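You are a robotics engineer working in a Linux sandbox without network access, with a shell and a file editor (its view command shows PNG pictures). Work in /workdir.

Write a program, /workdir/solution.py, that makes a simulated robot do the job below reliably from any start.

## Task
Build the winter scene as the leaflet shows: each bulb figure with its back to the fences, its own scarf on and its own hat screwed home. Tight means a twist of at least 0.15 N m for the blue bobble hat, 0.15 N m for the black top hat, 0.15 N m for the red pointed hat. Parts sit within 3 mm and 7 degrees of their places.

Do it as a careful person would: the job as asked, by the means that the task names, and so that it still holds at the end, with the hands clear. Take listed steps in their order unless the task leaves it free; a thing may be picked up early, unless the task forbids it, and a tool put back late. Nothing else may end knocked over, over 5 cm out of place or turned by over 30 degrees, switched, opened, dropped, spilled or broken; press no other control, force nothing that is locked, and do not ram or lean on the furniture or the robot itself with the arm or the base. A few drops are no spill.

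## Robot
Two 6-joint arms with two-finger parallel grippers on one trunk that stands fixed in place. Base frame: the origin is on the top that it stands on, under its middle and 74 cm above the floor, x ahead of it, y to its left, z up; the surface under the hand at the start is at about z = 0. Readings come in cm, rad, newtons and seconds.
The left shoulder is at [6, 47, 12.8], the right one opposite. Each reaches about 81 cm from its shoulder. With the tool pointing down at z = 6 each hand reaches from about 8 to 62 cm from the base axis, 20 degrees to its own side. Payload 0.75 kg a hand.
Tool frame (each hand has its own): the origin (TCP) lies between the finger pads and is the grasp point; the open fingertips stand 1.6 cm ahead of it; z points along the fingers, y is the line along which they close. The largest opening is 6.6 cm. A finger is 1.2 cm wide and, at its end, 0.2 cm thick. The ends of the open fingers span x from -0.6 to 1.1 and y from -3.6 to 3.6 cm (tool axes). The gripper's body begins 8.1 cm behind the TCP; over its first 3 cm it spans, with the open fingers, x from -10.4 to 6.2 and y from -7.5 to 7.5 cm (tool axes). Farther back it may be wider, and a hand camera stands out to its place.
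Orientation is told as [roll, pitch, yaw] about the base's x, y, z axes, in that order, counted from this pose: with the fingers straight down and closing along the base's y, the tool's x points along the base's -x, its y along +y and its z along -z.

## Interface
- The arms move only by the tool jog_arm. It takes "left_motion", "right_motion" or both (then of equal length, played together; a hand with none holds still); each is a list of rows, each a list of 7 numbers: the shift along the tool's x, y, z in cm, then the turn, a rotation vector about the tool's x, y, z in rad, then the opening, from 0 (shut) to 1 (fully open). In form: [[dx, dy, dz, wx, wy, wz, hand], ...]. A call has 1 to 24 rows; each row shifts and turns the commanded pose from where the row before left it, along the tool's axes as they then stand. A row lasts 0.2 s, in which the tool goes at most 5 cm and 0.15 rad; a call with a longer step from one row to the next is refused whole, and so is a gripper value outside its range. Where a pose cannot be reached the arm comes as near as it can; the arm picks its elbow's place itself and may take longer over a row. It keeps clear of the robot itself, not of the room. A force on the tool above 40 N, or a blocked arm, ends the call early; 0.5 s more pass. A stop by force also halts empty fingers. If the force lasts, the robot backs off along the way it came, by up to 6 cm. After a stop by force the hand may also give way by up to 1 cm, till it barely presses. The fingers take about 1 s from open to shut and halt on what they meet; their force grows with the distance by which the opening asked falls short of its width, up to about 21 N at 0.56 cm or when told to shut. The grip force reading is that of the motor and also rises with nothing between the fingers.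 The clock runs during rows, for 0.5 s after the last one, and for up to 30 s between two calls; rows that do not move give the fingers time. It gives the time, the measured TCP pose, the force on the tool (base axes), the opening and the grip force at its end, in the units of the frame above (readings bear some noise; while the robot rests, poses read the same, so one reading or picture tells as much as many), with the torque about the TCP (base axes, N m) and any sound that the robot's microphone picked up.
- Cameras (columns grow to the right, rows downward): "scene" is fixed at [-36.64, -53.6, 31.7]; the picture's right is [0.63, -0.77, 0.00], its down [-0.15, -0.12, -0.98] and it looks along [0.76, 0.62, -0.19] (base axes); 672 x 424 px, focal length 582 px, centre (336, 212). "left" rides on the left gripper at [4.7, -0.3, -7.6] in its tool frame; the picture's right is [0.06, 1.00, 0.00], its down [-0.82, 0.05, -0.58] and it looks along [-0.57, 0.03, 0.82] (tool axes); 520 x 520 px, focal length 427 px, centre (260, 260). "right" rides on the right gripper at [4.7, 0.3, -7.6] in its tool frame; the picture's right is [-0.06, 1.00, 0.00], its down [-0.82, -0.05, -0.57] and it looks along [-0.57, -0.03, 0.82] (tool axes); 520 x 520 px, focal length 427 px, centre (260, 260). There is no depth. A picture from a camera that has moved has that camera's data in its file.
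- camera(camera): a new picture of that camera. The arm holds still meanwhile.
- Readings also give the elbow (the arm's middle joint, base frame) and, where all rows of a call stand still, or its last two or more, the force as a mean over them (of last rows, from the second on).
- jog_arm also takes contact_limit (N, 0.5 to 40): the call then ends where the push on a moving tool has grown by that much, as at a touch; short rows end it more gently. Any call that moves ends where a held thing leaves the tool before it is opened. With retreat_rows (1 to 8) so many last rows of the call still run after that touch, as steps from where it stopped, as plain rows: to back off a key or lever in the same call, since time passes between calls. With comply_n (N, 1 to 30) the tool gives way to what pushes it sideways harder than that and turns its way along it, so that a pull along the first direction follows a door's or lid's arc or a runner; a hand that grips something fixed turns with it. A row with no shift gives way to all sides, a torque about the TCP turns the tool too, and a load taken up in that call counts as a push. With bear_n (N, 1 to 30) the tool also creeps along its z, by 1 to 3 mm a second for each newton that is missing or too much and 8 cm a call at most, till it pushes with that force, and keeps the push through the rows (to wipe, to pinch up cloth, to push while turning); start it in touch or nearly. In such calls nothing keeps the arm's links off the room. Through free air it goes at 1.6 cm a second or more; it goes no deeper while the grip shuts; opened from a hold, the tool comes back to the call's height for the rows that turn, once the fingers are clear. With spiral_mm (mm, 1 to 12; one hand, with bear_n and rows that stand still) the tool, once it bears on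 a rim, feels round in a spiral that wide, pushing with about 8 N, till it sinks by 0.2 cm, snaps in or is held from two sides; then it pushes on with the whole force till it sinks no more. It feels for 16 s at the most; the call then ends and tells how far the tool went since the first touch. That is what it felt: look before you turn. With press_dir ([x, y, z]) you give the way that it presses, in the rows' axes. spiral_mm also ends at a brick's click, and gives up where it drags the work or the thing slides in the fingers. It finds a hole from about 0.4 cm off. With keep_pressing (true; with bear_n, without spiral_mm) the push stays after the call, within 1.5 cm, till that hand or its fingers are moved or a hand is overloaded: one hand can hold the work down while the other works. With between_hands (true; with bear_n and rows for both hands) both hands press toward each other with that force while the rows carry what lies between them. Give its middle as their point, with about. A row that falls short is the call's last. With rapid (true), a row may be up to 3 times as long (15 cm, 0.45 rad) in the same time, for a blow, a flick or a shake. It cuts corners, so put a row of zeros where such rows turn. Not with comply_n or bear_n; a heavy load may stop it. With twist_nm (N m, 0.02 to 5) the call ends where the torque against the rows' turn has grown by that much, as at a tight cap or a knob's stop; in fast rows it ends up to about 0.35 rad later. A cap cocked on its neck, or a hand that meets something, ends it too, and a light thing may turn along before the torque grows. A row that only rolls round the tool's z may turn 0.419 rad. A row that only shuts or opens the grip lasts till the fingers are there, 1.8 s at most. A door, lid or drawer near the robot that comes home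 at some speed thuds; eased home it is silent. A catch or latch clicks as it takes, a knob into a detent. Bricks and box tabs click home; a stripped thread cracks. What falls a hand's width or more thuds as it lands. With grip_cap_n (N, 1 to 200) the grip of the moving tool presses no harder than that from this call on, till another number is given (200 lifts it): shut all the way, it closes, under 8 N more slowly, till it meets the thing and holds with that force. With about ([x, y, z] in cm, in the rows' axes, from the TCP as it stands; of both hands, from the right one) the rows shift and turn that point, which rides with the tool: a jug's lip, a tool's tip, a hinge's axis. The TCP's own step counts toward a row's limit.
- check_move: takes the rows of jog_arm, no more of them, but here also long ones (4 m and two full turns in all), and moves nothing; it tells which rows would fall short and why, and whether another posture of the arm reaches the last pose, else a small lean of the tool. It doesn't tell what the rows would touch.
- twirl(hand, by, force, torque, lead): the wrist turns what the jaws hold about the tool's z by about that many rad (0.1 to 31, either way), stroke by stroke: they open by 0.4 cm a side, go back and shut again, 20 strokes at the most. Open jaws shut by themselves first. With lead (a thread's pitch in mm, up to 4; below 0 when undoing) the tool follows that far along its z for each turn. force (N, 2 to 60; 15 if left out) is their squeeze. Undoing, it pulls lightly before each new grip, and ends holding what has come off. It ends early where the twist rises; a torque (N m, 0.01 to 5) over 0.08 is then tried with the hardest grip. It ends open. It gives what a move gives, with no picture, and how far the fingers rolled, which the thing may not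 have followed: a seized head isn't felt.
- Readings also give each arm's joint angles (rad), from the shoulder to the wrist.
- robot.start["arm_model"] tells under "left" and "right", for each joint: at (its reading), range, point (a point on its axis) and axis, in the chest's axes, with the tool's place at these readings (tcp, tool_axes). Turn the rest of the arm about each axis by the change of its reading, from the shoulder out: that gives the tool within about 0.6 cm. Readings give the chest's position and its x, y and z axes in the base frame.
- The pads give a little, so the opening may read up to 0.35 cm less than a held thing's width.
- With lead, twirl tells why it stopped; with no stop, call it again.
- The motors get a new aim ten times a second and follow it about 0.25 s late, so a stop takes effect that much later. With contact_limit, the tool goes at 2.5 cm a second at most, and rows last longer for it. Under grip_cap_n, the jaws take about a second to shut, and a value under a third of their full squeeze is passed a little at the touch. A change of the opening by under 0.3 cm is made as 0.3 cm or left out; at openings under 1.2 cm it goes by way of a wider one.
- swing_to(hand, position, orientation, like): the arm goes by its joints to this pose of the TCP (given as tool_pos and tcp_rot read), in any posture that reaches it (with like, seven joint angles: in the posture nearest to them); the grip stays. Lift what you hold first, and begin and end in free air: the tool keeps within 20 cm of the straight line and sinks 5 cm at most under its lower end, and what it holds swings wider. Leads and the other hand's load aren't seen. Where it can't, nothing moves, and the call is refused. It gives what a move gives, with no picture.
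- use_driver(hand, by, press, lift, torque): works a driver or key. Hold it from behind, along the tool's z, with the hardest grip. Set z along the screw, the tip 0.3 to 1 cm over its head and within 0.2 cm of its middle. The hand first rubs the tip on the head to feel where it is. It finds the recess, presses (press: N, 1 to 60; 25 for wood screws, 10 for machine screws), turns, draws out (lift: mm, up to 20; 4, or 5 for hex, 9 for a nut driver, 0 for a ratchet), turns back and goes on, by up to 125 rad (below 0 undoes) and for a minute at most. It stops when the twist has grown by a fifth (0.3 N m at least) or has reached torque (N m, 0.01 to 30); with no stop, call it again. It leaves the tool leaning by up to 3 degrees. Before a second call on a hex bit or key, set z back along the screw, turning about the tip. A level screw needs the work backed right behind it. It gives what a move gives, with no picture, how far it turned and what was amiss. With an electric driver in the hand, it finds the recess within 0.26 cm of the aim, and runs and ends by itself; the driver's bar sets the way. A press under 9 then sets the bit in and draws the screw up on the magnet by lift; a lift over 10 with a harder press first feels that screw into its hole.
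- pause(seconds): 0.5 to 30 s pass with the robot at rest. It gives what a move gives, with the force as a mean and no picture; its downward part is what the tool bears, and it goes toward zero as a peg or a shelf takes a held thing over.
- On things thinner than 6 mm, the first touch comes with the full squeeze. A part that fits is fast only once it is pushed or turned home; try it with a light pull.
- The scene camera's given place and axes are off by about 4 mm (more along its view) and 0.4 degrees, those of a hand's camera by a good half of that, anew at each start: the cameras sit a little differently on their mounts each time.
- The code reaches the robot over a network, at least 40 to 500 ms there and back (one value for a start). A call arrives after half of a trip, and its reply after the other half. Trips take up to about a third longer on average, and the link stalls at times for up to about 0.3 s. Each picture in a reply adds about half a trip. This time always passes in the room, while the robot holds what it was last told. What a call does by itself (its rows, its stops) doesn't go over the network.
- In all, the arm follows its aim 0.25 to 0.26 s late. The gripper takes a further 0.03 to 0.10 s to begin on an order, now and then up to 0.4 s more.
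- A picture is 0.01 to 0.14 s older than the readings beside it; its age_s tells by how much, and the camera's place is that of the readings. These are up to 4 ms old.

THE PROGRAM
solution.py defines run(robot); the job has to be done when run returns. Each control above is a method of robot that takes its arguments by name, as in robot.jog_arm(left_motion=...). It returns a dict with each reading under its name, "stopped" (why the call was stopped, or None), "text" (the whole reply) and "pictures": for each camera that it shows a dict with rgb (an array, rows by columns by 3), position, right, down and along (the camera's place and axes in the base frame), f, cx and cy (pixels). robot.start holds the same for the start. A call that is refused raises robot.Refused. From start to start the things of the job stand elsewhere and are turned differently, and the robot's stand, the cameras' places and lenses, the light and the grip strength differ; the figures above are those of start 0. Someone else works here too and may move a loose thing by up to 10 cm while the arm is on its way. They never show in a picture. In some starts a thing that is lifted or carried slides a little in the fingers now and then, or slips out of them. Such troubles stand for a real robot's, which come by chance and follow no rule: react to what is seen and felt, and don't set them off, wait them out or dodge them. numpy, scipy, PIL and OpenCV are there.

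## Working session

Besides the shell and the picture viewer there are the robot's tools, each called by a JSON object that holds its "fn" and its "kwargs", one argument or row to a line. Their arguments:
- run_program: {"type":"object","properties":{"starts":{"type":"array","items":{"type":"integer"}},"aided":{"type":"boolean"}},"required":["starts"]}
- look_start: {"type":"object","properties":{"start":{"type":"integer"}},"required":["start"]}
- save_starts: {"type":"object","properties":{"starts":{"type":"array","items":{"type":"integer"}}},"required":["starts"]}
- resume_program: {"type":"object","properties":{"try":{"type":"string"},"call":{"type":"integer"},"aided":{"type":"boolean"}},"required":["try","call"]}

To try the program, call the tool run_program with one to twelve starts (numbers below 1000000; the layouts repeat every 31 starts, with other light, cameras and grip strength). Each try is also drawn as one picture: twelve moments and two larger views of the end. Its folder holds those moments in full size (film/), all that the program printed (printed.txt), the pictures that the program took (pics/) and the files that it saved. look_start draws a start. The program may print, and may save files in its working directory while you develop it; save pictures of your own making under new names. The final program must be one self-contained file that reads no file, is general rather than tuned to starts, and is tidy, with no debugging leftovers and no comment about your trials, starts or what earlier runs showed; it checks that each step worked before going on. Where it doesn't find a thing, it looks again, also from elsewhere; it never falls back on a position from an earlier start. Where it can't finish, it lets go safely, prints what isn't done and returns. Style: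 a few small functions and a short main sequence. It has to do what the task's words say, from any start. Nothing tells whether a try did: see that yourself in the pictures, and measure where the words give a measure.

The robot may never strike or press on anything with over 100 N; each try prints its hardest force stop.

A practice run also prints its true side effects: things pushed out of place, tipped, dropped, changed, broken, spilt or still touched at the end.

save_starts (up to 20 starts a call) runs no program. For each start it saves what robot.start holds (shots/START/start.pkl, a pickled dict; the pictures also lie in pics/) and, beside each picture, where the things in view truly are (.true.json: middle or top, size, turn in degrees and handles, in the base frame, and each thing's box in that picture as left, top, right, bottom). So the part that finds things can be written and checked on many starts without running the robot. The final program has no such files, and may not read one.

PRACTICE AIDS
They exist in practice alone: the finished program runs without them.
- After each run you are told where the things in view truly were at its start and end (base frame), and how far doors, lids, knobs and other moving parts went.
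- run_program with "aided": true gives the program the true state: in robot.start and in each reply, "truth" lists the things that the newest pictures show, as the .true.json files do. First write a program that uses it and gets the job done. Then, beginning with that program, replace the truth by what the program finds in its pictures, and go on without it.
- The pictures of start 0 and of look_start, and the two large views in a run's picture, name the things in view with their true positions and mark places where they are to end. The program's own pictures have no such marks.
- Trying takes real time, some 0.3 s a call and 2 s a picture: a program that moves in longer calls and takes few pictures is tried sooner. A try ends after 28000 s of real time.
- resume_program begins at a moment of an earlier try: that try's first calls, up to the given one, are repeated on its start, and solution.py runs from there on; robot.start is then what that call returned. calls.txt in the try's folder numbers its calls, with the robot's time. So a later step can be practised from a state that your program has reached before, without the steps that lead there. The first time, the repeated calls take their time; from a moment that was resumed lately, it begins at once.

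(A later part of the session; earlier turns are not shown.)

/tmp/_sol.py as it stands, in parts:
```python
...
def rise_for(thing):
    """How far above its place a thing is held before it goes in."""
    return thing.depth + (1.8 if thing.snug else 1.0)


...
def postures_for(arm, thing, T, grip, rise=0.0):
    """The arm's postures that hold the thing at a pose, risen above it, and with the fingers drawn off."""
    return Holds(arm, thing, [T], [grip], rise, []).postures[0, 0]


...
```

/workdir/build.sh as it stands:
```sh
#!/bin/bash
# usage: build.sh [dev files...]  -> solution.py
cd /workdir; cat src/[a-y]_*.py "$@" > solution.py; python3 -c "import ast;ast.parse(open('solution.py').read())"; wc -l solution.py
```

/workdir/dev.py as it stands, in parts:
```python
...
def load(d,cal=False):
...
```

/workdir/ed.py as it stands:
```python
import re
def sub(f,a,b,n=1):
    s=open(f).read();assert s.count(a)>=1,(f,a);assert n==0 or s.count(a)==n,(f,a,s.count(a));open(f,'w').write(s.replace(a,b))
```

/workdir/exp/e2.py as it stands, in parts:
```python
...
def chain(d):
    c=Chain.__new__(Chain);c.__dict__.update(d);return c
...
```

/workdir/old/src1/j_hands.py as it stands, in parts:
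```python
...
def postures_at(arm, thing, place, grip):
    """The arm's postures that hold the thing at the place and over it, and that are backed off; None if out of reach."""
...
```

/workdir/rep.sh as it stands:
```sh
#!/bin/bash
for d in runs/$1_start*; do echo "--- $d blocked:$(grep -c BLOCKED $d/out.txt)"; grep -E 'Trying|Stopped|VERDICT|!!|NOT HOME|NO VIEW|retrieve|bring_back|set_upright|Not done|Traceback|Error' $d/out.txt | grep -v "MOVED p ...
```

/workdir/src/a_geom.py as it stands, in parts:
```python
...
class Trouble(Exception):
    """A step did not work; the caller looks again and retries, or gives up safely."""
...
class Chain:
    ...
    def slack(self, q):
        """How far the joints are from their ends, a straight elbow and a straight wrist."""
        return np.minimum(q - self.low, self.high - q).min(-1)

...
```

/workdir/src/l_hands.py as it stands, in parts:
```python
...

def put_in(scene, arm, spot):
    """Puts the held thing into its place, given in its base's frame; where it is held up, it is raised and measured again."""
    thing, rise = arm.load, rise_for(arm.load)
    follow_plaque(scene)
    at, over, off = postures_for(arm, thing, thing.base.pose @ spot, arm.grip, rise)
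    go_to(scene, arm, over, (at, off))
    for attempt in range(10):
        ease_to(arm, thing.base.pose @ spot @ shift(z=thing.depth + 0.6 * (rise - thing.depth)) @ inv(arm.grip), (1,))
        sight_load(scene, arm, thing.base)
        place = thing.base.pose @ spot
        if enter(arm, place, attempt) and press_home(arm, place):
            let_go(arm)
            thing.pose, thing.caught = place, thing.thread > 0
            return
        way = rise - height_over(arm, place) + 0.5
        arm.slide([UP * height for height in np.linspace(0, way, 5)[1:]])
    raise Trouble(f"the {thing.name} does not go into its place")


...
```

```bash
cd /workdir && cat > _e.py <<'EOF'
from ed import sub
sub('src/l_hands.py','''def put_in(scene, arm, spot):''','''def postures_at(arm, place):
    """The postures in which the held thing goes into a place; it may have come to lie in the fingers so that there are none."""
    postures = postures_for(arm, arm.load, place, arm.grip, rise_for(arm.load))
    if arm.chain.slack(postures[0]) < -0.02:
        raise Trouble(f"the {arm.load.name} lies in the fingers so that it cannot be put in")
    return postures


def put_in(scene, arm, spot):''')
sub('src/l_hands.py','''    at, over, off = postures_for(arm, thing, thing.base.pose @ spot, arm.grip, rise)
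''','''    at, over, off = postures_at(arm, thing.base.pose @ spot)
''')
sub('src/l_hands.py','''        place = thing.base.pose @ spot
''','''        place = thing.base.pose @ spot
        postures_at(arm, place)
''')
EOF
python3 _e.py; grep -n "LIMIT" src/a_geom.py | head; python3 - <<'EOF'
import pickle,numpy as np
s=pickle.load(open('/workdir/runs/074_start168/start.pkl','rb'))
print(np.array(s['arm_model']['left']['range']))
EOF
```

```text
20:OUTWARD_LIMIT, INWARD_LIMIT, BACK_LIMIT = -1.09, 1.335, -0.55  # farther round or back, the arm meets the robot's body
144:        self.low[[0, 1, 2, 4]], self.high[0] = (OUTWARD_LIMIT, BACK_LIMIT, self.crook + 0.2, 0.25), INWARD_LIMIT
[[-3.05433  3.05433]
 [-1.81514  1.22173]
 [ 0.       0.     ]
 [ 0.03491  3.10669]
 [-3.05433  3.05433]
 [-1.8326   2.19911]
 [-3.05433  3.05433]]
```

```bash
cd /workdir && cat > _e.py <<'EOF'
from ed import sub
sub('src/l_hands.py','''    """The postures in which the held thing goes into a place; it may have come to lie in the fingers so that there are none."""''','''    """The postures in which the held thing goes into a place, unless it lies in the fingers so that the wrist cannot turn it there."""''')
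sub('src/l_hands.py','''    if arm.chain.slack(postures[0]) < -0.02:
        raise Trouble(f"the {arm.load.name} lies in the fingers so that it cannot be put in")''','''    if abs(postures[0, 5]) > arm.chain.high[5] - 0.02:
        raise Trouble(f"the {arm.load.name} has to be taken anew")''')
EOF
python3 _e.py; ./build.sh src/z_main.py exp/log.py
```

```text
2504 solution.py
```

{"fn": "run_program", "kwargs": {
  "starts": [171,172,173,174,175,176,177,178,179,180,181,182],
  "aided": true
}}

```text
start 171: the program ran to its end; ended at 2321 s after 1101 calls; force stops 0; side effects: none; picture: runs/082_start171/film.png
truly, at the start (base frame, cm): pale blue plaque middle [29.6, -3.6, 0.9], turned -147.0 degrees; penguin bulb middle [44.3, 28.5, 6.6], turned -91.0 degrees; yellow scarf ring middle [31.4, -40.0, 2.0], turned 91.0 degrees; snowman bulb middle [44.2, 21.0, 6.6], turned -1.0 degrees; red scarf ring middle [31.2, -24.4, 2.0], turned 91.0 degrees; purple scarf ring middle [31.3, -32.2, 2.0], turned 91.0 degrees; wooden fir tree middle [37.3, 34.9, 5.7], turned 106.0 degrees; craft stick fence middle [28.5, 34.9, 4.0], turned -91.0 degrees; craft stick fence middle [28.2, 22.9, 4.0], turned -91.0 degrees; blue bobble hat middle [48.7, -31.5, 3.1], turned 156.0 degrees; black top hat middle [41.6, -36.4, 2.5], turned -163.0 degrees; red pointed hat middle [39.3, -26.4, 2.2], turned 19.0 degrees; figure board middle [37.3, 28.7, 1.2], turned -91.0 degrees; hat board middle [37.3, -32.2, 0.8], turned -89.0 degrees; winter scene leaflet middle [63.0, -2.5, 13.3], turned -90.0 degrees
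truly, at the end (base frame, cm): pale blue plaque middle [31.7, -4.4, 0.9], turned -148.0 degrees; penguin bulb middle [37.9, 2.7, 6.5], turned -150.0 degrees; yellow scarf ring middle [37.9, 2.6, 7.4], turned -142.0 degrees; snowman bulb middle [30.3, -2.1, 6.5], turned -150.0 degrees; red scarf ring middle [30.2, -2.1, 7.4], turned -138.0 degrees; elf bulb middle [22.6, -6.8, 6.5], turned -150.0 degrees; purple scarf ring middle [22.6, -6.8, 7.4], turned -144.0 degrees; wooden fir tree middle [23.3, -14.5, 5.6], turned -155.0 degrees; craft stick fence middle [38.3, -6.2, 3.9], turned -148.0 degrees; wooden fir tree middle [44.5, -1.2, 5.6], turned -164.0 degrees; craft stick fence middle [30.5, -11.2, 3.9], turned -148.0 degrees; blue bobble hat middle [37.9, 2.7, 12.4], turned 179.0 degrees; black top hat middle [30.3, -2.1, 11.8], turned 37.0 degrees; red pointed hat middle [22.6, -6.8, 13.2], turned -138.0 degrees; red tea towel middle [39.1, 53.6, 1.7], its own corners [[39.8, 44.2, 0.8], [22.1, 50.2, 0.9], [58.7, 54.6, 0.1], [38.7, 44.4, 0.1]], 37% lying open; yellow t-shirt middle [43.2, -56.9, 3.1], its own corners (two of the hem, then the upper outer ends) [[44.3, -60.1, 0.9], [45.0, -57.5, 0.1], [51.8, -51.1, 0.1], [33.2, -59.6, 0.2]], the middle of its top edge [41.5, -52.5, 0.2], 21% lying open

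start 172: the program ran to its end; ended at 2134 s after 984 calls; force stops 0; side effects: none; picture: runs/082_start172/film.png
truly, at the start (base frame, cm): pale blue plaque middle [26.6, 10.1, 0.9], turned -39.0 degrees; penguin bulb middle [44.6, 39.1, 6.6], turned -93.0 degrees; yellow scarf ring middle [31.1, -30.2, 2.0], turned 86.0 degrees; snowman bulb middle [44.3, 31.6, 6.6], turned -3.0 degrees; red scarf ring middle [32.3, -14.7, 2.0], turned 86.0 degrees; elf bulb middle [45.0, 46.6, 6.6], turned -93.0 degrees; purple scarf ring middle [31.7, -22.5, 2.0], turned 86.0 degrees; wooden fir tree middle [36.0, 47.5, 5.7], turned 87.0 degrees; craft stick fence middle [28.9, 45.8, 4.0], turned -93.0 degrees; wooden fir tree middle [35.3, 31.5, 5.7], turned 87.0 degrees; craft stick fence middle [28.4, 33.8, 4.0], turned -93.0 degrees; blue bobble hat middle [42.5, -31.3, 3.1], turned -116.0 degrees; black top hat middle [50.1, -20.9, 2.5], turned -13.0 degrees; red pointed hat middle [39.1, -10.1, 1.7], turned -23.0 degrees; figure board middle [37.6, 39.4, 1.2], turned -93.0 degrees; hat board middle [37.7, -22.9, 0.8], turned -94.0 degrees
truly, at the end (base frame, cm): pale blue plaque middle [26.7, 10.1, 0.9], turned -39.0 degrees; penguin bulb middle [18.0, 13.6, 6.5], turned -42.0 degrees; yellow scarf ring middle [18.0, 13.7, 7.4], turned -71.0 degrees; snowman bulb middle [24.9, 7.9, 6.5], turned -42.0 degrees; red scarf ring middle [24.9, 7.9, 7.4], turned 90.0 degrees; elf bulb middle [31.9, 2.2, 6.5], turned -42.0 degrees; purple scarf ring middle [31.9, 2.2, 7.4], turned -83.0 degrees; wooden fir tree middle [19.6, 21.1, 5.6], turned 43.0 degrees; craft stick fence middle [26.2, 16.9, 3.9], turned 140.0 degrees; wooden fir tree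 middle [38.9, 5.2, 5.6], turned 168.0 degrees; craft stick fence middle [33.5, 10.9, 3.9], turned 141.0 degrees; blue bobble hat middle [18.0, 13.6, 12.4], turned -135.0 degrees; black top hat middle [24.9, 7.9, 11.8], turned -26.0 degrees; red pointed hat middle [31.9, 2.2, 13.2], turned -139.0 degrees; yellow t-shirt middle [43.2, -46.9, 3.1], its own corners (two of the hem, then the upper outer ends) [[44.3, -50.1, 0.9], [45.0, -47.5, 0.1], [51.8, -41.1, 0.1], [33.2, -49.6, 0.2]], the middle of its top edge [41.5, -42.5, 0.2], 21% lying open; figure board middle [37.6, 39.4, 1.2], turned -93.0 degrees

start 173: the program ran to its end; ended at 2194 s after 962 calls; force stops 0; side effects: none; picture: runs/082_start173/film.png
truly, at the start (base frame, cm): pale blue plaque middle [27.1, 7.2, 0.9], turned 85.0 degrees; penguin bulb middle [39.0, 37.5, 6.6], turned -90.0 degrees; yellow scarf ring middle [26.0, -30.3, 2.0], turned 90.0 degrees; snowman bulb middle [43.9, 28.0, 6.6], turned -3.0 degrees; red scarf ring middle [26.0, -14.7, 2.0], turned 90.0 degrees; elf bulb middle [39.0, 45.0, 6.6], turned -90.0 degrees; purple scarf ring middle [26.0, -22.5, 2.0], turned 90.0 degrees; wooden fir tree middle [30.0, 45.5, 5.7], turned 90.0 degrees; craft stick fence middle [23.0, 43.5, 4.0], turned -90.0 degrees; wooden fir tree middle [31.8, 27.4, 5.7], turned -163.0 degrees; craft stick fence middle [23.0, 31.5, 4.0], turned -90.0 degrees; blue bobble hat middle [40.1, -22.9, 3.1], turned 46.0 degrees; black top hat middle [41.7, -32.9, 2.5], turned 101.0 degrees; red pointed hat middle [46.9, -13.6, 1.4], turned 65.0 degrees; hat board middle [32.0, -22.5, 0.8], turned -90.0 degrees; figure board middle [32.0, 37.5, 1.2], turned -90.0 degrees
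truly, at the end (base frame, cm): pale blue plaque middle [27.2, 7.2, 0.9], turned 85.0 degrees; penguin bulb middle [29.2, -2.0, 6.5], turned 83.0 degrees; yellow scarf ring middle [29.2, -2.1, 7.4], turned 85.0 degrees; snowman bulb middle [30.0, 6.9, 6.5], turned 83.0 degrees; red scarf ring middle [29.9, 6.9, 7.4], turned 89.0 degrees; elf bulb middle [30.7, 15.9, 6.5], turned 83.0 degrees; purple scarf ring middle [30.7, 15.9, 7.4], turned 26.0 degrees; wooden fir tree middle [22.2, -5.0, 5.6], turned 137.0 degrees; craft stick fence middle [22.6, 12.2, 3.9], turned -95.0 degrees; wooden fir tree middle [24.2, 20.0, 5.6], turned 43.0 degrees; craft stick fence middle [21.8, 2.8, 3.9], turned -94.0 degrees; blue bobble hat middle [29.2, -2.0, 12.4], turned 127.0 degrees; black top hat middle [30.0, 6.9, 11.8], turned 94.0 degrees; red pointed hat middle [30.7, 15.9, 13.2], turned 149.0 degrees; yellow t-shirt middle [38.2, -46.9, 3.1], its own corners (two of the hem, then the upper outer ends) [[39.3, -50.1, 0.9], [40.0, -47.5, 0.1], [46.8, -41.1, 0.1], [28.2, -49.6, 0.2]], the middle of its top edge [36.5, -42.5, 0.2], 21% lying open; figure board middle [31.8, 37.5, 1.2], turned -90.0 degrees

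start 174: the program ran to its end; ended at 2554 s after 1153 calls; force stops 0; side effects: none; picture: runs/082_start174/film.png
truly, at the start (base frame, cm): pale blue plaque middle [25.8, 12.3, 0.9], turned -95.0 degrees; penguin bulb middle [44.5, 42.3, 6.6], turned -89.0 degrees; yellow scarf ring middle [31.0, -25.3, 2.0], turned 90.0 degrees; snowman bulb middle [44.6, 34.8, 6.6], turned 1.0 degrees; red scarf ring middle [31.0, -9.7, 2.0], turned 90.0 degrees; elf bulb middle [44.3, 49.8, 6.6], turned -89.0 degrees; purple scarf ring middle [31.0, -17.5, 2.0], turned 90.0 degrees; wooden fir tree middle [35.3, 50.2, 5.7], turned 91.0 degrees; craft stick fence middle [28.4, 48.1, 4.0], turned -89.0 degrees; wooden fir tree middle [35.6, 34.2, 5.7], turned 91.0 degrees; craft stick fence middle [28.6, 36.1, 4.0], turned -89.0 degrees; blue bobble hat middle [49.4, -22.3, 3.1], turned 19.0 degrees; black top hat middle [45.9, -15.1, 2.5], turned -167.0 degrees; red pointed hat middle [38.6, -16.9, 2.2], turned -171.0 degrees; hat board middle [37.0, -17.5, 0.8], turned -90.0 degrees; figure board middle [37.5, 42.2, 1.2], turned -89.0 degrees
truly, at the end (base frame, cm): pale blue plaque middle [25.6, 12.3, 0.9], turned -95.0 degrees; penguin bulb middle [23.7, 21.5, 6.5], turned -98.0 degrees; yellow scarf ring middle [23.6, 21.6, 7.4], turned 150.0 degrees; snowman bulb middle [22.8, 12.6, 6.5], turned -97.0 degrees; red scarf ring middle [22.8, 12.6, 7.4], turned 53.0 degrees; elf bulb middle [22.0, 3.6, 6.5], turned -98.0 degrees; purple scarf ring middle [22.0, 3.6, 7.4], turned 58.0 degrees; wooden fir tree middle [28.5, -0.5, 5.6], turned 114.0 degrees; craft stick fence middle [30.2, 7.2, 3.9], turned 85.0 degrees; wooden fir tree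 middle [30.8, 24.4, 5.6], turned -29.0 degrees; craft stick fence middle [31.1, 16.5, 3.9], turned 85.0 degrees; blue bobble hat middle [23.7, 21.5, 12.4], turned -4.0 degrees; black top hat middle [22.8, 12.6, 11.8], turned 20.0 degrees; red pointed hat middle [22.0, 3.6, 13.2], turned -127.0 degrees; yellow t-shirt middle [43.2, -41.9, 3.1], its own corners (two of the hem, then the upper outer ends) [[44.3, -45.1, 0.9], [45.0, -42.5, 0.1], [51.8, -36.1, 0.1], [33.2, -44.6, 0.2]], the middle of its top edge [41.5, -37.5, 0.2], 21% lying open; figure board middle [37.4, 42.3, 1.2], turned -89.0 degrees

start 175: the program ran to its end; ended at 2215 s after 1089 calls; force stops 0; side effects: none; picture: runs/082_start175/film.png
truly, at the start (base frame, cm): pale blue plaque middle [25.8, 11.2, 0.9], turned 27.0 degrees; penguin bulb middle [44.7, 43.8, 6.6], turned -95.0 degrees; yellow scarf ring middle [31.9, -25.7, 2.0], turned 94.0 degrees; snowman bulb middle [44.1, 36.3, 6.6], turned -5.0 degrees; red scarf ring middle [30.9, -10.1, 2.0], turned 94.0 degrees; elf bulb middle [45.3, 51.3, 6.6], turned -95.0 degrees; purple scarf ring middle [31.4, -17.9, 2.0], turned 94.0 degrees; wooden fir tree middle [38.2, 54.0, 5.7], turned 142.0 degrees; craft stick fence middle [29.2, 51.1, 4.0], turned -95.0 degrees; wooden fir tree middle [32.2, 29.9, 4.9], turned -14.0 degrees; craft stick fence middle [28.2, 39.1, 4.0], turned -95.0 degrees; blue bobble hat middle [39.2, -20.0, 3.1], turned -76.0 degrees; black top hat middle [49.8, -25.6, 2.5], turned 58.0 degrees; red pointed hat middle [47.3, -10.1, 2.2], turned 25.0 degrees; figure board middle [37.7, 44.4, 1.2], turned -95.0 degrees; hat board middle [37.4, -17.5, 0.8], turned -86.0 degrees
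truly, at the end (base frame, cm): pale blue plaque middle [27.2, 12.0, 0.9], turned 27.0 degrees; penguin bulb middle [20.5, 5.4, 6.5], turned 25.0 degrees; yellow scarf ring middle [20.5, 5.5, 7.4], turned -33.0 degrees; snowman bulb middle [28.5, 9.5, 6.5], turned 25.0 degrees; red scarf ring middle [28.5, 9.5, 7.4], turned -5.0 degrees; elf bulb middle [36.5, 13.6, 6.5], turned 25.0 degrees; purple scarf ring middle [36.5, 13.6, 7.4], turned 17.0 degrees; wooden fir tree middle [14.3, 10.0, 5.6], turned -36.0 degrees; craft stick fence middle [29.1, 18.6, 3.9], turned -154.0 degrees; wooden fir tree middle [36.5, 21.2, 5.6], turned -131.0 degrees; craft stick fence middle [20.7, 14.3, 3.9], turned -153.0 degrees; blue bobble hat middle [20.5, 5.4, 12.4], turned 171.0 degrees; black top hat middle [28.5, 9.5, 11.8], turned 2.0 degrees; red pointed hat middle [36.5, 13.6, 13.2], turned -172.0 degrees; yellow t-shirt middle [43.2, -41.9, 3.1], its own corners (two of the hem, then the upper outer ends) [[44.3, -45.1, 0.9], [45.0, -42.5, 0.1], [51.8, -36.1, 0.1], [33.2, -44.6, 0.2]], the middle of its top edge [41.5, -37.5, 0.2], 21% lying open; figure board middle [37.7, 44.4, 1.2], turned -94.0 degrees

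start 176: the program ran to its end; ended at 2436 s after 1041 calls; force stops 0; side effects: none; picture: runs/082_start176/film.png
truly, at the start (base frame, cm): pale blue plaque middle [26.7, 11.1, 0.9], turned 164.0 degrees; penguin bulb middle [39.0, 42.5, 6.6], turned -90.0 degrees; yellow scarf ring middle [27.4, -24.7, 2.0], turned 93.0 degrees; snowman bulb middle [39.0, 35.0, 6.6], turned 0.0 degrees; red scarf ring middle [26.6, -9.1, 2.0], turned 93.0 degrees; elf bulb middle [39.0, 50.0, 6.6], turned -90.0 degrees; purple scarf ring middle [27.0, -16.9, 2.0], turned 93.0 degrees; wooden fir tree middle [31.6, 46.9, 5.7], turned 59.0 degrees; wooden fir tree middle [30.0, 34.5, 5.7], turned 90.0 degrees; craft stick fence middle [23.0, 36.5, 4.0], turned -90.0 degrees; blue bobble hat middle [35.4, -18.0, 3.1], turned 152.0 degrees; black top hat middle [44.9, -23.2, 2.5], turned -48.0 degrees; red pointed hat middle [39.9, -6.1, 2.2], turned 10.0 degrees; figure board middle [32.0, 42.5, 1.2], turned -90.0 degrees; hat board middle [33.0, -16.6, 0.8], turned -87.0 degrees; winter scene leaflet middle [58.0, 12.5, 13.3], turned -90.0 degrees
truly, at the end (base frame, cm): pale blue plaque middle [26.7, 11.1, 0.9], turned 164.0 degrees; penguin bulb middle [36.1, 11.2, 6.5], turned 161.0 degrees; yellow scarf ring middle [36.2, 11.2, 7.4], turned 78.0 degrees; snowman bulb middle [27.5, 13.8, 6.5], turned 163.0 degrees; red scarf ring middle [27.6, 13.7, 7.4], turned -13.0 degrees; elf bulb middle [18.9, 16.3, 6.5], turned 162.0 degrees; purple scarf ring middle [18.8, 16.3, 7.4], turned 55.0 degrees; wooden fir tree middle [37.6, 3.7, 5.6], turned -121.0 degrees; craft stick fence middle [20.8, 7.6, 3.9], turned 163.0 degrees; wooden fir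 tree middle [13.6, 10.7, 5.6], turned 87.0 degrees; craft stick fence middle [29.8, 4.9, 3.9], turned -16.0 degrees; blue bobble hat middle [36.1, 11.2, 12.4], turned 93.0 degrees; black top hat middle [27.5, 13.8, 11.8], turned -69.0 degrees; red pointed hat middle [18.9, 16.3, 13.2], turned 173.0 degrees; yellow t-shirt middle [38.2, -41.9, 3.0], its own corners (two of the hem, then the upper outer ends) [[39.3, -45.1, 0.9], [40.0, -42.5, 0.1], [46.8, -36.1, 0.1], [28.2, -44.6, 0.2]], the middle of its top edge [36.5, -37.5, 0.2], 21% lying open; figure board middle [32.0, 42.5, 1.2], turned -90.0 degrees

start 177: the program ran to its end; ended at 2383 s after 1155 calls; force stops 0; side effects: none; picture: runs/082_start177/film.png
truly, at the start (base frame, cm): pale blue plaque middle [26.6, 6.9, 0.9], turned -36.0 degrees; penguin bulb middle [49.4, 38.6, 6.6], turned 157.0 degrees; yellow scarf ring middle [31.0, -30.3, 2.0], turned 90.0 degrees; snowman bulb middle [46.8, 15.6, 2.6], turned -162.0 degrees; red scarf ring middle [31.0, -14.7, 2.0], turned 90.0 degrees; elf bulb middle [40.3, 49.0, 6.6], turned 100.0 degrees; purple scarf ring middle [31.0, -22.5, 2.0], turned 90.0 degrees; wooden fir tree middle [37.3, 36.9, 5.7], turned -85.0 degrees; craft stick fence middle [28.5, 45.5, 4.0], turned -91.0 degrees; wooden fir tree middle [35.4, 31.5, 5.7], turned 89.0 degrees; craft stick fence middle [28.4, 33.5, 4.0], turned -91.0 degrees; blue bobble hat middle [48.1, -16.0, 3.1], turned 76.0 degrees; black top hat middle [48.7, -30.2, 2.5], turned -46.0 degrees; red pointed hat middle [38.5, -14.1, 2.2], turned -167.0 degrees; hat board middle [37.0, -22.5, 0.8], turned -90.0 degrees; figure board middle [37.5, 39.4, 1.2], turned -91.0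 degrees
truly, at the end (base frame, cm): pale blue plaque middle [28.6, 7.7, 0.9], turned -35.0 degrees; penguin bulb middle [19.6, 10.6, 6.5], turned -37.0 degrees; yellow scarf ring middle [19.7, 10.5, 7.4], turned 72.0 degrees; snowman bulb middle [27.0, 5.4, 6.5], turned -38.0 degrees; red scarf ring middle [27.0, 5.4, 7.4], turned 59.0 degrees; elf bulb middle [34.3, 0.2, 6.5], turned -37.0 degrees; purple scarf ring middle [34.4, 0.2, 7.4], turned -73.0 degrees; wooden fir tree middle [20.7, 18.2, 5.6], turned -80.0 degrees; craft stick fence middle [27.6, 14.5, 3.9], turned 145.0 degrees; wooden fir tree middle [41.1, 3.7, 5.6], turned 6.0 degrees; craft stick fence middle [35.3, 9.0, 3.9], turned 145.0 degrees; blue bobble hat middle [19.6, 10.6, 12.4], turned 115.0 degrees; black top hat middle [27.0, 5.4, 11.8], turned -77.0 degrees; red pointed hat middle [34.3, 0.2, 13.2], turned -125.0 degrees; yellow t-shirt middle [43.2, -46.9, 3.1], its own corners (two of the hem, then the upper outer ends) [[44.3, -50.1, 0.9], [45.0, -47.5, 0.1], [51.8, -41.1, 0.1], [33.2, -49.6, 0.2]], the middle of its top edge [41.5, -42.5, 0.2], 21% lying open; figure board middle [37.4, 39.5, 1.2], turned -91.0 degrees

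start 178: the program ran to its end; ended at 2186 s after 1022 calls; force stops 0; side effects: none; picture: runs/082_start178/film.png
truly, at the start (base frame, cm): pale blue plaque middle [33.8, -1.6, 0.9], turned -72.0 degrees; yellow scarf ring middle [31.8, -40.3, 2.0], turned 90.0 degrees; snowman bulb middle [45.2, 22.0, 6.6], turned 2.0 degrees; red scarf ring middle [31.9, -24.7, 2.0], turned 90.0 degrees; elf bulb middle [62.1, 36.0, 2.6], turned 39.0 degrees; purple scarf ring middle [31.9, -32.5, 2.0], turned 90.0 degrees; wooden fir tree middle [35.7, 37.2, 5.7], turned 92.0 degrees; craft stick fence middle [28.8, 35.0, 4.0], turned -88.0 degrees; wooden fir tree middle [36.2, 21.2, 5.7], turned 92.0 degrees; craft stick fence middle [29.1, 23.0, 4.0], turned -88.0 degrees; blue bobble hat middle [40.0, -38.6, 3.1], turned -23.0 degrees; black top hat middle [46.9, -39.7, 2.5], turned -100.0 degrees; red pointed hat middle [46.5, -26.3, 2.2], turned -122.0 degrees; figure board middle [38.0, 29.3, 1.2], turned -88.0 degrees; winter scene leaflet middle [63.0, -2.5, 13.3], turned -90.0 degrees; hat board middle [37.9, -32.5, 0.8], turned -90.0 degrees
truly, at the end (base frame, cm): pale blue plaque middle [33.9, -1.6, 0.9], turned -72.0 degrees; penguin bulb middle [28.4, 6.1, 6.5], turned -74.0 degrees; yellow scarf ring middle [28.4, 6.1, 7.4], turned -121.0 degrees; snowman bulb middle [31.2, -2.5, 6.5], turned -74.0 degrees; red scarf ring middle [31.3, -2.5, 7.4], turned 95.0 degrees; elf bulb middle [34.1, -11.0, 6.5], turned -74.0 degrees; purple scarf ring middle [34.1, -11.0, 7.4], turned -70.0 degrees; wooden fir tree middle [41.7, -12.2, 5.6], turned 92.0 degrees; craft stick fence middle [37.2, 4.4, 3.9], turned 108.0 degrees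; wooden fir tree middle [33.8, 11.5, 5.6], turned 45.0 degrees; craft stick fence middle [40.2, -4.5, 3.9], turned -71.0 degrees; blue bobble hat middle [28.4, 6.1, 12.4], turned -51.0 degrees; black top hat middle [31.2, -2.5, 11.8], turned 179.0 degrees; red pointed hat middle [34.1, -11.0, 13.2], turned -140.0 degrees; red tea towel middle [39.2, 53.5, 1.7], its own corners [[39.8, 44.3, 0.8], [22.1, 50.2, 0.9], [58.8, 54.6, 0.1], [38.8, 44.5, 0.1]], 37% lying open; yellow t-shirt middle [43.2, -56.9, 3.1], its own corners (two of the hem, then the upper outer ends) [[44.3, -60.1, 0.9], [45.0, -57.5, 0.1], [51.8, -51.1, 0.1], [33.2, -59.6, 0.2]], the middle of its top edge [41.5, -52.5, 0.2], 21% lying open

start 179: the program ran to its end; ended at 2796 s after 1112 calls; force stops 1, the hardest at 50 N; side effects: none; picture: runs/082_start179/film.png
truly, at the start (base frame, cm): pale blue plaque middle [28.3, 4.7, 0.9], turned -168.0 degrees; penguin bulb middle [44.0, 37.5, 6.6], turned -90.0 degrees; yellow scarf ring middle [31.9, -31.4, 2.0], turned 95.0 degrees; snowman bulb middle [44.0, 30.0, 6.6], turned 0.0 degrees; red scarf ring middle [30.6, -15.8, 2.0], turned 95.0 degrees; elf bulb middle [44.1, 45.0, 6.6], turned -90.0 degrees; purple scarf ring middle [31.3, -23.6, 2.0], turned 95.0 degrees; wooden fir tree middle [39.9, 44.5, 2.6], turned -123.0 degrees; craft stick fence middle [28.0, 43.5, 4.0], turned -90.0 degrees; wooden fir tree middle [36.6, 34.2, 5.7], turned 68.0 degrees; craft stick fence middle [28.0, 31.5, 4.0], turned -90.0 degrees; blue bobble hat middle [39.6, -22.3, 3.1], turned -10.0 degrees; black top hat middle [38.6, -29.5, 2.5], turned 86.0 degrees; red pointed hat middle [46.8, -16.8, 2.2], turned -34.0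 degrees; hat board middle [37.2, -23.1, 0.8], turned -85.0 degrees; figure board middle [37.0, 37.5, 1.2], turned -90.0 degrees
truly, at the end (base frame, cm): pale blue plaque middle [30.8, 5.1, 0.9], turned -169.0 degrees; penguin bulb middle [39.1, 9.6, 6.5], turned -169.0 degrees; yellow scarf ring middle [39.1, 9.6, 7.4], turned 86.0 degrees; snowman bulb middle [30.3, 7.9, 6.5], turned -169.0 degrees; red scarf ring middle [30.3, 7.9, 7.4], turned 91.0 degrees; elf bulb middle [21.4, 6.2, 6.5], turned -169.0 degrees; purple scarf ring middle [21.3, 6.2, 7.4], turned -59.0 degrees; wooden fir tree middle [39.4, 44.5, 2.6], turned -144.0 degrees; craft stick fence middle [28.0, 43.5, 4.0], turned -90.0 degrees; wooden fir tree middle [36.6, 34.2, 5.7], turned 68.0 degrees; craft stick fence middle [28.0, 31.5, 4.0], turned -90.0 degrees; blue bobble hat middle [24.1, -7.4, 2.3], turned -144.0 degrees; black top hat middle [38.6, -29.5, 2.5], turned 86.0 degrees; red pointed hat middle [46.8, -16.8, 2.2], turned -34.0 degrees; figure board middle [37.0, 37.5, 1.2], turned -90.0 degrees; yellow t-shirt middle [43.5, -47.0, 2.8], its own corners (two of the hem, then the upper outer ends) [[44.3, -50.2, 0.8], [45.0, -47.6, 0.1], [53.7, -40.4, 0.1], [33.2, -49.6, 0.2]], the middle of its top edge [41.5, -42.5, 0.2], 22% lying open

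start 180: the program ran to its end; ended at 2188 s after 1056 calls; force stops 0; side effects: none; picture: runs/082_start180/film.png
truly, at the start (base frame, cm): pale blue plaque middle [32.0, 8.0, 0.9], turned 163.0 degrees; penguin bulb middle [44.3, 37.4, 6.6], turned -94.0 degrees; yellow scarf ring middle [31.0, -30.3, 2.0], turned 90.0 degrees; snowman bulb middle [43.9, 29.9, 6.6], turned -4.0 degrees; red scarf ring middle [31.0, -14.7, 2.0], turned 90.0 degrees; elf bulb middle [44.8, 44.9, 6.6], turned -94.0 degrees; purple scarf ring middle [31.0, -22.5, 2.0], turned 90.0 degrees; wooden fir tree middle [37.5, 43.2, 5.7], turned 73.0 degrees; craft stick fence middle [28.7, 44.4, 4.0], turned -94.0 degrees; wooden fir tree middle [32.7, 27.5, 5.7], turned -115.0 degrees; craft stick fence middle [28.0, 32.4, 4.0], turned -94.0 degrees; blue bobble hat middle [48.7, -30.6, 3.1], turned -66.0 degrees; black top hat middle [39.8, -31.5, 2.5], turned -37.0 degrees; red pointed hat middle [47.7, -19.9, 2.2], turned -94.0 degrees; hat board middle [37.0, -22.5, 0.8], turned -90.0 degrees; figure board middle [37.4, 37.9, 1.2], turned -94.0 degrees
truly, at the end (base frame, cm): pale blue plaque middle [32.1, 8.0, 0.9], turned 162.0 degrees; penguin bulb middle [41.5, 8.0, 6.5], turned 160.0 degrees; yellow scarf ring middle [41.5, 7.9, 7.4], turned 84.0 degrees; snowman bulb middle [32.9, 10.6, 6.5], turned 163.0 degrees; red scarf ring middle [32.9, 10.7, 7.4], turned 84.0 degrees; elf bulb middle [24.4, 13.4, 6.5], turned 162.0 degrees; purple scarf ring middle [24.4, 13.4, 7.4], turned 15.0 degrees; wooden fir tree middle [19.0, 8.0, 5.6], turned -7.0 degrees; craft stick fence middle [35.1, 1.8, 3.9], turned -18.0 degrees; wooden fir tree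 middle [42.8, 0.4, 5.6], turned 28.0 degrees; craft stick fence middle [26.2, 4.7, 3.9], turned -17.0 degrees; blue bobble hat middle [41.5, 8.0, 12.4], turned -120.0 degrees; black top hat middle [32.9, 10.6, 11.8], turned 96.0 degrees; red pointed hat middle [24.4, 13.4, 13.2], turned 160.0 degrees; yellow t-shirt middle [43.2, -46.9, 3.1], its own corners (two of the hem, then the upper outer ends) [[44.3, -50.1, 0.9], [45.0, -47.5, 0.1], [51.8, -41.1, 0.1], [33.2, -49.6, 0.2]], the middle of its top edge [41.5, -42.5, 0.2], 21% lying open; figure board middle [37.3, 37.9, 1.2], turned -94.0 degrees

start 181: the program ran to its end; ended at 2267 s after 1111 calls; force stops 0; side effects: none; picture: runs/082_start181/film.png
truly, at the start (base frame, cm): pale blue plaque middle [25.9, 8.0, 0.9], turned 135.0 degrees; penguin bulb middle [39.4, 37.9, 6.6], turned -91.0 degrees; yellow scarf ring middle [26.0, -30.3, 2.0], turned 90.0 degrees; snowman bulb middle [39.2, 30.4, 6.6], turned -1.0 degrees; elf bulb middle [39.6, 45.4, 6.6], turned -91.0 degrees; wooden fir tree middle [30.6, 46.1, 5.7], turned 89.0 degrees; craft stick fence middle [23.5, 44.3, 4.0], turned -91.0 degrees; wooden fir tree middle [30.2, 30.1, 5.7], turned 89.0 degrees; craft stick fence middle [23.3, 32.3, 4.0], turned -91.0 degrees; blue bobble hat middle [44.1, -26.5, 3.1], turned 2.0 degrees; black top hat middle [34.6, -23.2, 2.5], turned -137.0 degrees; red pointed hat middle [43.2, -19.1, 2.2], turned -65.0 degrees; hat board middle [32.0, -22.5, 0.8], turned -90.0 degrees; winter scene leaflet middle [58.0, 7.5, 13.3], turned -90.0 degrees; figure board middle [32.4, 38.0, 1.2], turned -91.0 degrees
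truly, at the end (base frame, cm): pale blue plaque middle [25.9, 8.0, 0.9], turned 134.0 degrees; penguin bulb middle [34.2, 3.5, 6.5], turned 132.0 degrees; yellow scarf ring middle [34.2, 3.5, 7.4], turned -62.0 degrees; snowman bulb middle [27.9, 9.9, 6.5], turned 133.0 degrees; red scarf ring middle [27.9, 9.9, 7.4], turned 55.0 degrees; elf bulb middle [21.6, 16.4, 6.5], turned 132.0 degrees; purple scarf ring middle [21.6, 16.4, 7.4], turned 93.0 degrees; wooden fir tree middle [31.9, -3.7, 5.6], turned 171.0 degrees; craft stick fence middle [25.6, 1.1, 3.9], turned 135.0 degrees; wooden fir tree middle [14.3, 14.2, 5.6], turned 72.0 degrees; craft stick fence middle [19.1, 7.8, 3.9], turned -46.0 degrees; blue bobble hat middle [34.2, 3.5, 12.4], turned -91.0 degrees; black top hat middle [27.9, 9.9, 11.8], turned -52.0 degrees; red pointed hat middle [21.6, 16.4, 13.2], turned -77.0 degrees; yellow t-shirt middle [38.2, -46.9, 3.1], its own corners (two of the hem, then the upper outer ends) [[39.3, -50.1, 0.9], [40.0, -47.5, 0.1], [46.8, -41.1, 0.1], [28.2, -49.6, 0.2]], the middle of its top edge [36.5, -42.5, 0.2], 21% lying open; figure board middle [32.3, 38.1, 1.2], turned -91.0 degrees

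start 182: the program ran to its end; ended at 2897 s after 1180 calls; force stops 0; side effects: none; picture: runs/082_start182/film.png
truly, at the start (base frame, cm): pale blue plaque middle [37.6, 7.4, 0.9], turned -88.0 degrees; penguin bulb middle [44.6, 37.7, 6.6], turned -91.0 degrees; yellow scarf ring middle [31.7, -31.0, 2.0], turned 91.0 degrees; snowman bulb middle [44.5, 30.2, 6.6], turned -1.0 degrees; red scarf ring middle [31.5, -15.4, 2.0], turned 91.0 degrees; elf bulb middle [44.7, 45.2, 6.6], turned -91.0 degrees; purple scarf ring middle [31.6, -23.2, 2.0], turned 91.0 degrees; wooden fir tree middle [35.7, 45.8, 5.7], turned 89.0 degrees; craft stick fence middle [28.7, 43.9, 4.0], turned -91.0 degrees; wooden fir tree middle [37.8, 37.8, 5.7], turned -177.0 degrees; craft stick fence middle [28.5, 31.9, 4.0], turned -91.0 degrees; blue bobble hat middle [47.7, -23.7, 3.1], turned -176.0 degrees; black top hat middle [41.1, -29.3, 2.5], turned 175.0 degrees; red pointed hat middle [17.6, -17.5, 1.4], turned -22.0 degrees; figure board middle [37.6, 37.8, 1.2], turned -91.0 degrees; hat board middle [37.6, -23.1, 0.8], turned -89.0 degrees
truly, at the end (base frame, cm): pale blue plaque middle [37.7, 7.4, 0.9], turned -88.0 degrees; penguin bulb middle [34.5, 16.2, 6.5], turned -89.0 degrees; yellow scarf ring middle [34.5, 16.2, 7.4], turned -114.0 degrees; snowman bulb middle [34.9, 7.3, 6.5], turned -90.0 degrees; red scarf ring middle [34.9, 7.2, 7.4], turned 70.0 degrees; elf bulb middle [35.2, -1.7, 6.5], turned -90.0 degrees; purple scarf ring middle [35.2, -1.8, 7.4], turned -79.0 degrees; wooden fir tree middle [42.1, -5.0, 5.6], turned -91.0 degrees; craft stick fence middle [42.5, 12.2, 3.9], turned 93.0 degrees; wooden fir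 tree middle [41.2, 20.0, 5.6], turned 87.0 degrees; craft stick fence middle [42.8, 2.9, 3.9], turned 92.0 degrees; blue bobble hat middle [34.5, 16.2, 12.4], turned 114.0 degrees; black top hat middle [34.9, 7.3, 11.8], turned 94.0 degrees; red pointed hat middle [35.2, -1.7, 13.2], turned -4.0 degrees; yellow t-shirt middle [43.2, -46.9, 3.1], its own corners (two of the hem, then the upper outer ends) [[44.3, -50.1, 0.9], [45.0, -47.5, 0.1], [51.8, -41.1, 0.1], [33.2, -49.6, 0.2]], the middle of its top edge [41.5, -42.5, 0.2], 21% lying open; figure board middle [37.4, 37.8, 1.2], turned -91.0 degrees
```

```bash
cd /workdir; ./rep.sh 082 170 10
```

```text
--- runs/082_start171 blocked:1
 1838   set_upright
 1874   set_upright
 2321  VERDICT OK cpu216 real2024
--- runs/082_start172 blocked:4
  651   NOT HOME d[-0.19 -0.1   0.48] t0.6 y-0.0 [2.2 6.6 1.7] 5.64
 2134  VERDICT OK cpu169 real1799
--- runs/082_start173 blocked:0
 1777   set_upright
 2194  VERDICT OK cpu197 real1890
--- runs/082_start174 blocked:1
Trying again: the yellow scarf is no longer where it was.
  941   NOT HOME d[-0.04  0.19  0.54] t0.7 y-0.7 [0.8 4.1 1.5] 5.65
 2044   set_upright
 2095   set_upright
 2554  VERDICT OK cpu220 real2066
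--- runs/082_start175 blocked:4
  876   NOT HOME d[-0.08 -0.09  0.3 ] t0.7 y-0.4 [0.8 1.2 9.5] 5.42
 2215  VERDICT OK cpu192 real1950
--- runs/082_start176 blocked:2
Trying again: the bobble hat is no longer where it was.
 1999   set_upright
 2436  VERDICT OK cpu182 real2038
--- runs/082_start177 blocked:5
  977   set_upright
 2383  VERDICT OK cpu200 real2033
--- runs/082_start178 blocked:1
  869   set_upright
 2186  VERDICT OK cpu192 real1901
--- runs/082_start179 blocked:2
 1055   !!MOVED penguin bulb [39.1, 9.6, 6.5] -169.0 0 -> [39.2, 9.7, 8.2] -172.0 2
 1055   !!MOVED yellow scarf ring [39.1, 9.7, 7.4] 88.0 3 -> [39.2, 9.7, 9.2] 85.0 2
Trying again: the penguin is no longer where it was.
 1084   !!MOVED penguin bulb [39.3, 9.7, 8.5] -173.0 2 -> [39.5, 9.5, 7.8] -173.0 2
 1084   !!MOVED yellow scarf ring [39.2, 9.7, 9.5] 85.0 2 -> [39.4, 9.5, 8.8] 85.0 2
Trying again: the penguin is no longer where it was.
 1113   !!MOVED penguin bulb [39.5, 9.5, 7.8] -173.0 2 -> [39.2, 9.7, 8.4] -173.0 2
 1113   !!MOVED yellow scarf ring [39.5, 9.5, 8.8] 84.0 2 -> [39.2, 9.7, 9.4] 84.0 2
Trying again: the penguin is no longer where it was.
 1128  !! stopped in row 23 (right hand): the force on the tool passed its limit at 50 N (the readings are fro [] [(array([ 0.97,  0.06,  1.96,  0.65,  1.12, -1.99]), arr
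--- runs/082_start180 blocked:0
  599   NOT HOME d[0.2  0.38 0.39] t0.3 y-0.5 [1.1 0.8 5.2] 5.43
  698   NOT HOME d[ 0.1  -0.03  0.64] t0.5 y0.4 [5.6 9.1 1.3] 5.49
  776   !! stopped in row 18 (right hand): the held thing left the tool;  [] [(array([1.08, 0.56, 1.01, 0.01, 1.51, 1.53]), array([30., -0., 15.]), array([-1. , -0.9,  0.
Trying again: the purple scarf has slipped out of the fingers.
  943   set_upright
 2188  VERDICT ['purple scarf 0.04 t177 y0'] cpu194 real1903
--- runs/082_start181 blocked:1
  875   !!MOVED penguin bulb [34.2, 3.5, 6.5] 135.0 0 -> [35.6, 2.9, 7.6] 142.0 0
  875   !!MOVED yellow scarf ring [34.2, 3.6, 7.4] -59.0 4 -> [35.6, 3.0, 8.5] -52.0 3
  884   retrieve
  902   bring_back
  952    !!MOVED yellow scarf ring [35.6, 3.0, 8.5] -52.0 3 -> [35.6, 2.9, 11.2] -51.0 3
  952    !!MOVED blue bobble hat [35.6, 2.9, 14.2] -81.0 0 -> [35.7, 2.8, 16.9] -80.0 0
  962    !!MOVED yellow scarf ring [35.6, 2.9, 11.2] -51.0 3 -> [34.0, 3.5, 9.6] -59.0 3
  962    !!MOVED blue bobble hat [35.7, 2.8, 16.9] -80.0 0 -> [34.1, 3.4, 15.2] -88.0 0
  998    !!MOVED yellow scarf ring [34.0, 3.5, 9.7] -59.0 3 -> [34.2, 3.6, 7.4] -59.0 3
  998    !!MOVED blue bobble hat [34.0, 3.4, 15.3] -88.0 0 -> [34.2, 3.5, 13.1] -88.0 0
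--- runs/082_start182 blocked:1
 1599   !!  [' row 2 (row 2: the arm is stretched; short by 0.5 cm and 0.0 rad)'] [(array([ 1.07,  0.92,  0.27,  0.04,  1.69, -2.79]), array([35.,  6., 17.]), array([-2.6
Trying again: the right arm does not bring the top hat over its place.
 1647   !!  [' row 1 (row 1: the arm is stretched; short by 1.4 cm and 0.0 rad)'] [(array([ 1.06,  1.01,  0.2 ,  0.05,  1.72, -2.82]), array([35.,  7., 15.]), array([ 0.9
Trying again: the right arm does not bring the top hat over its place.
 1680   !!MOVED red scarf ring [34.9, 6.8, 7.5] 73.0 7 -> [34.9, 7.2, 7.4] 73.0 4
 1696   !!  [' row 1 (row 1: the arm is stretched; short by 1.0 cm and 0.0 rad)'] [(array([ 1.06,  0.93,  0.26,  0.06,  1.71, -2.83]), array([35.,  6., 17.]), array([-3.6
Trying again: the right arm does not bring the top hat over its place.
 2459   set_upright
 2897  VERDICT OK cpu225 real2220
```

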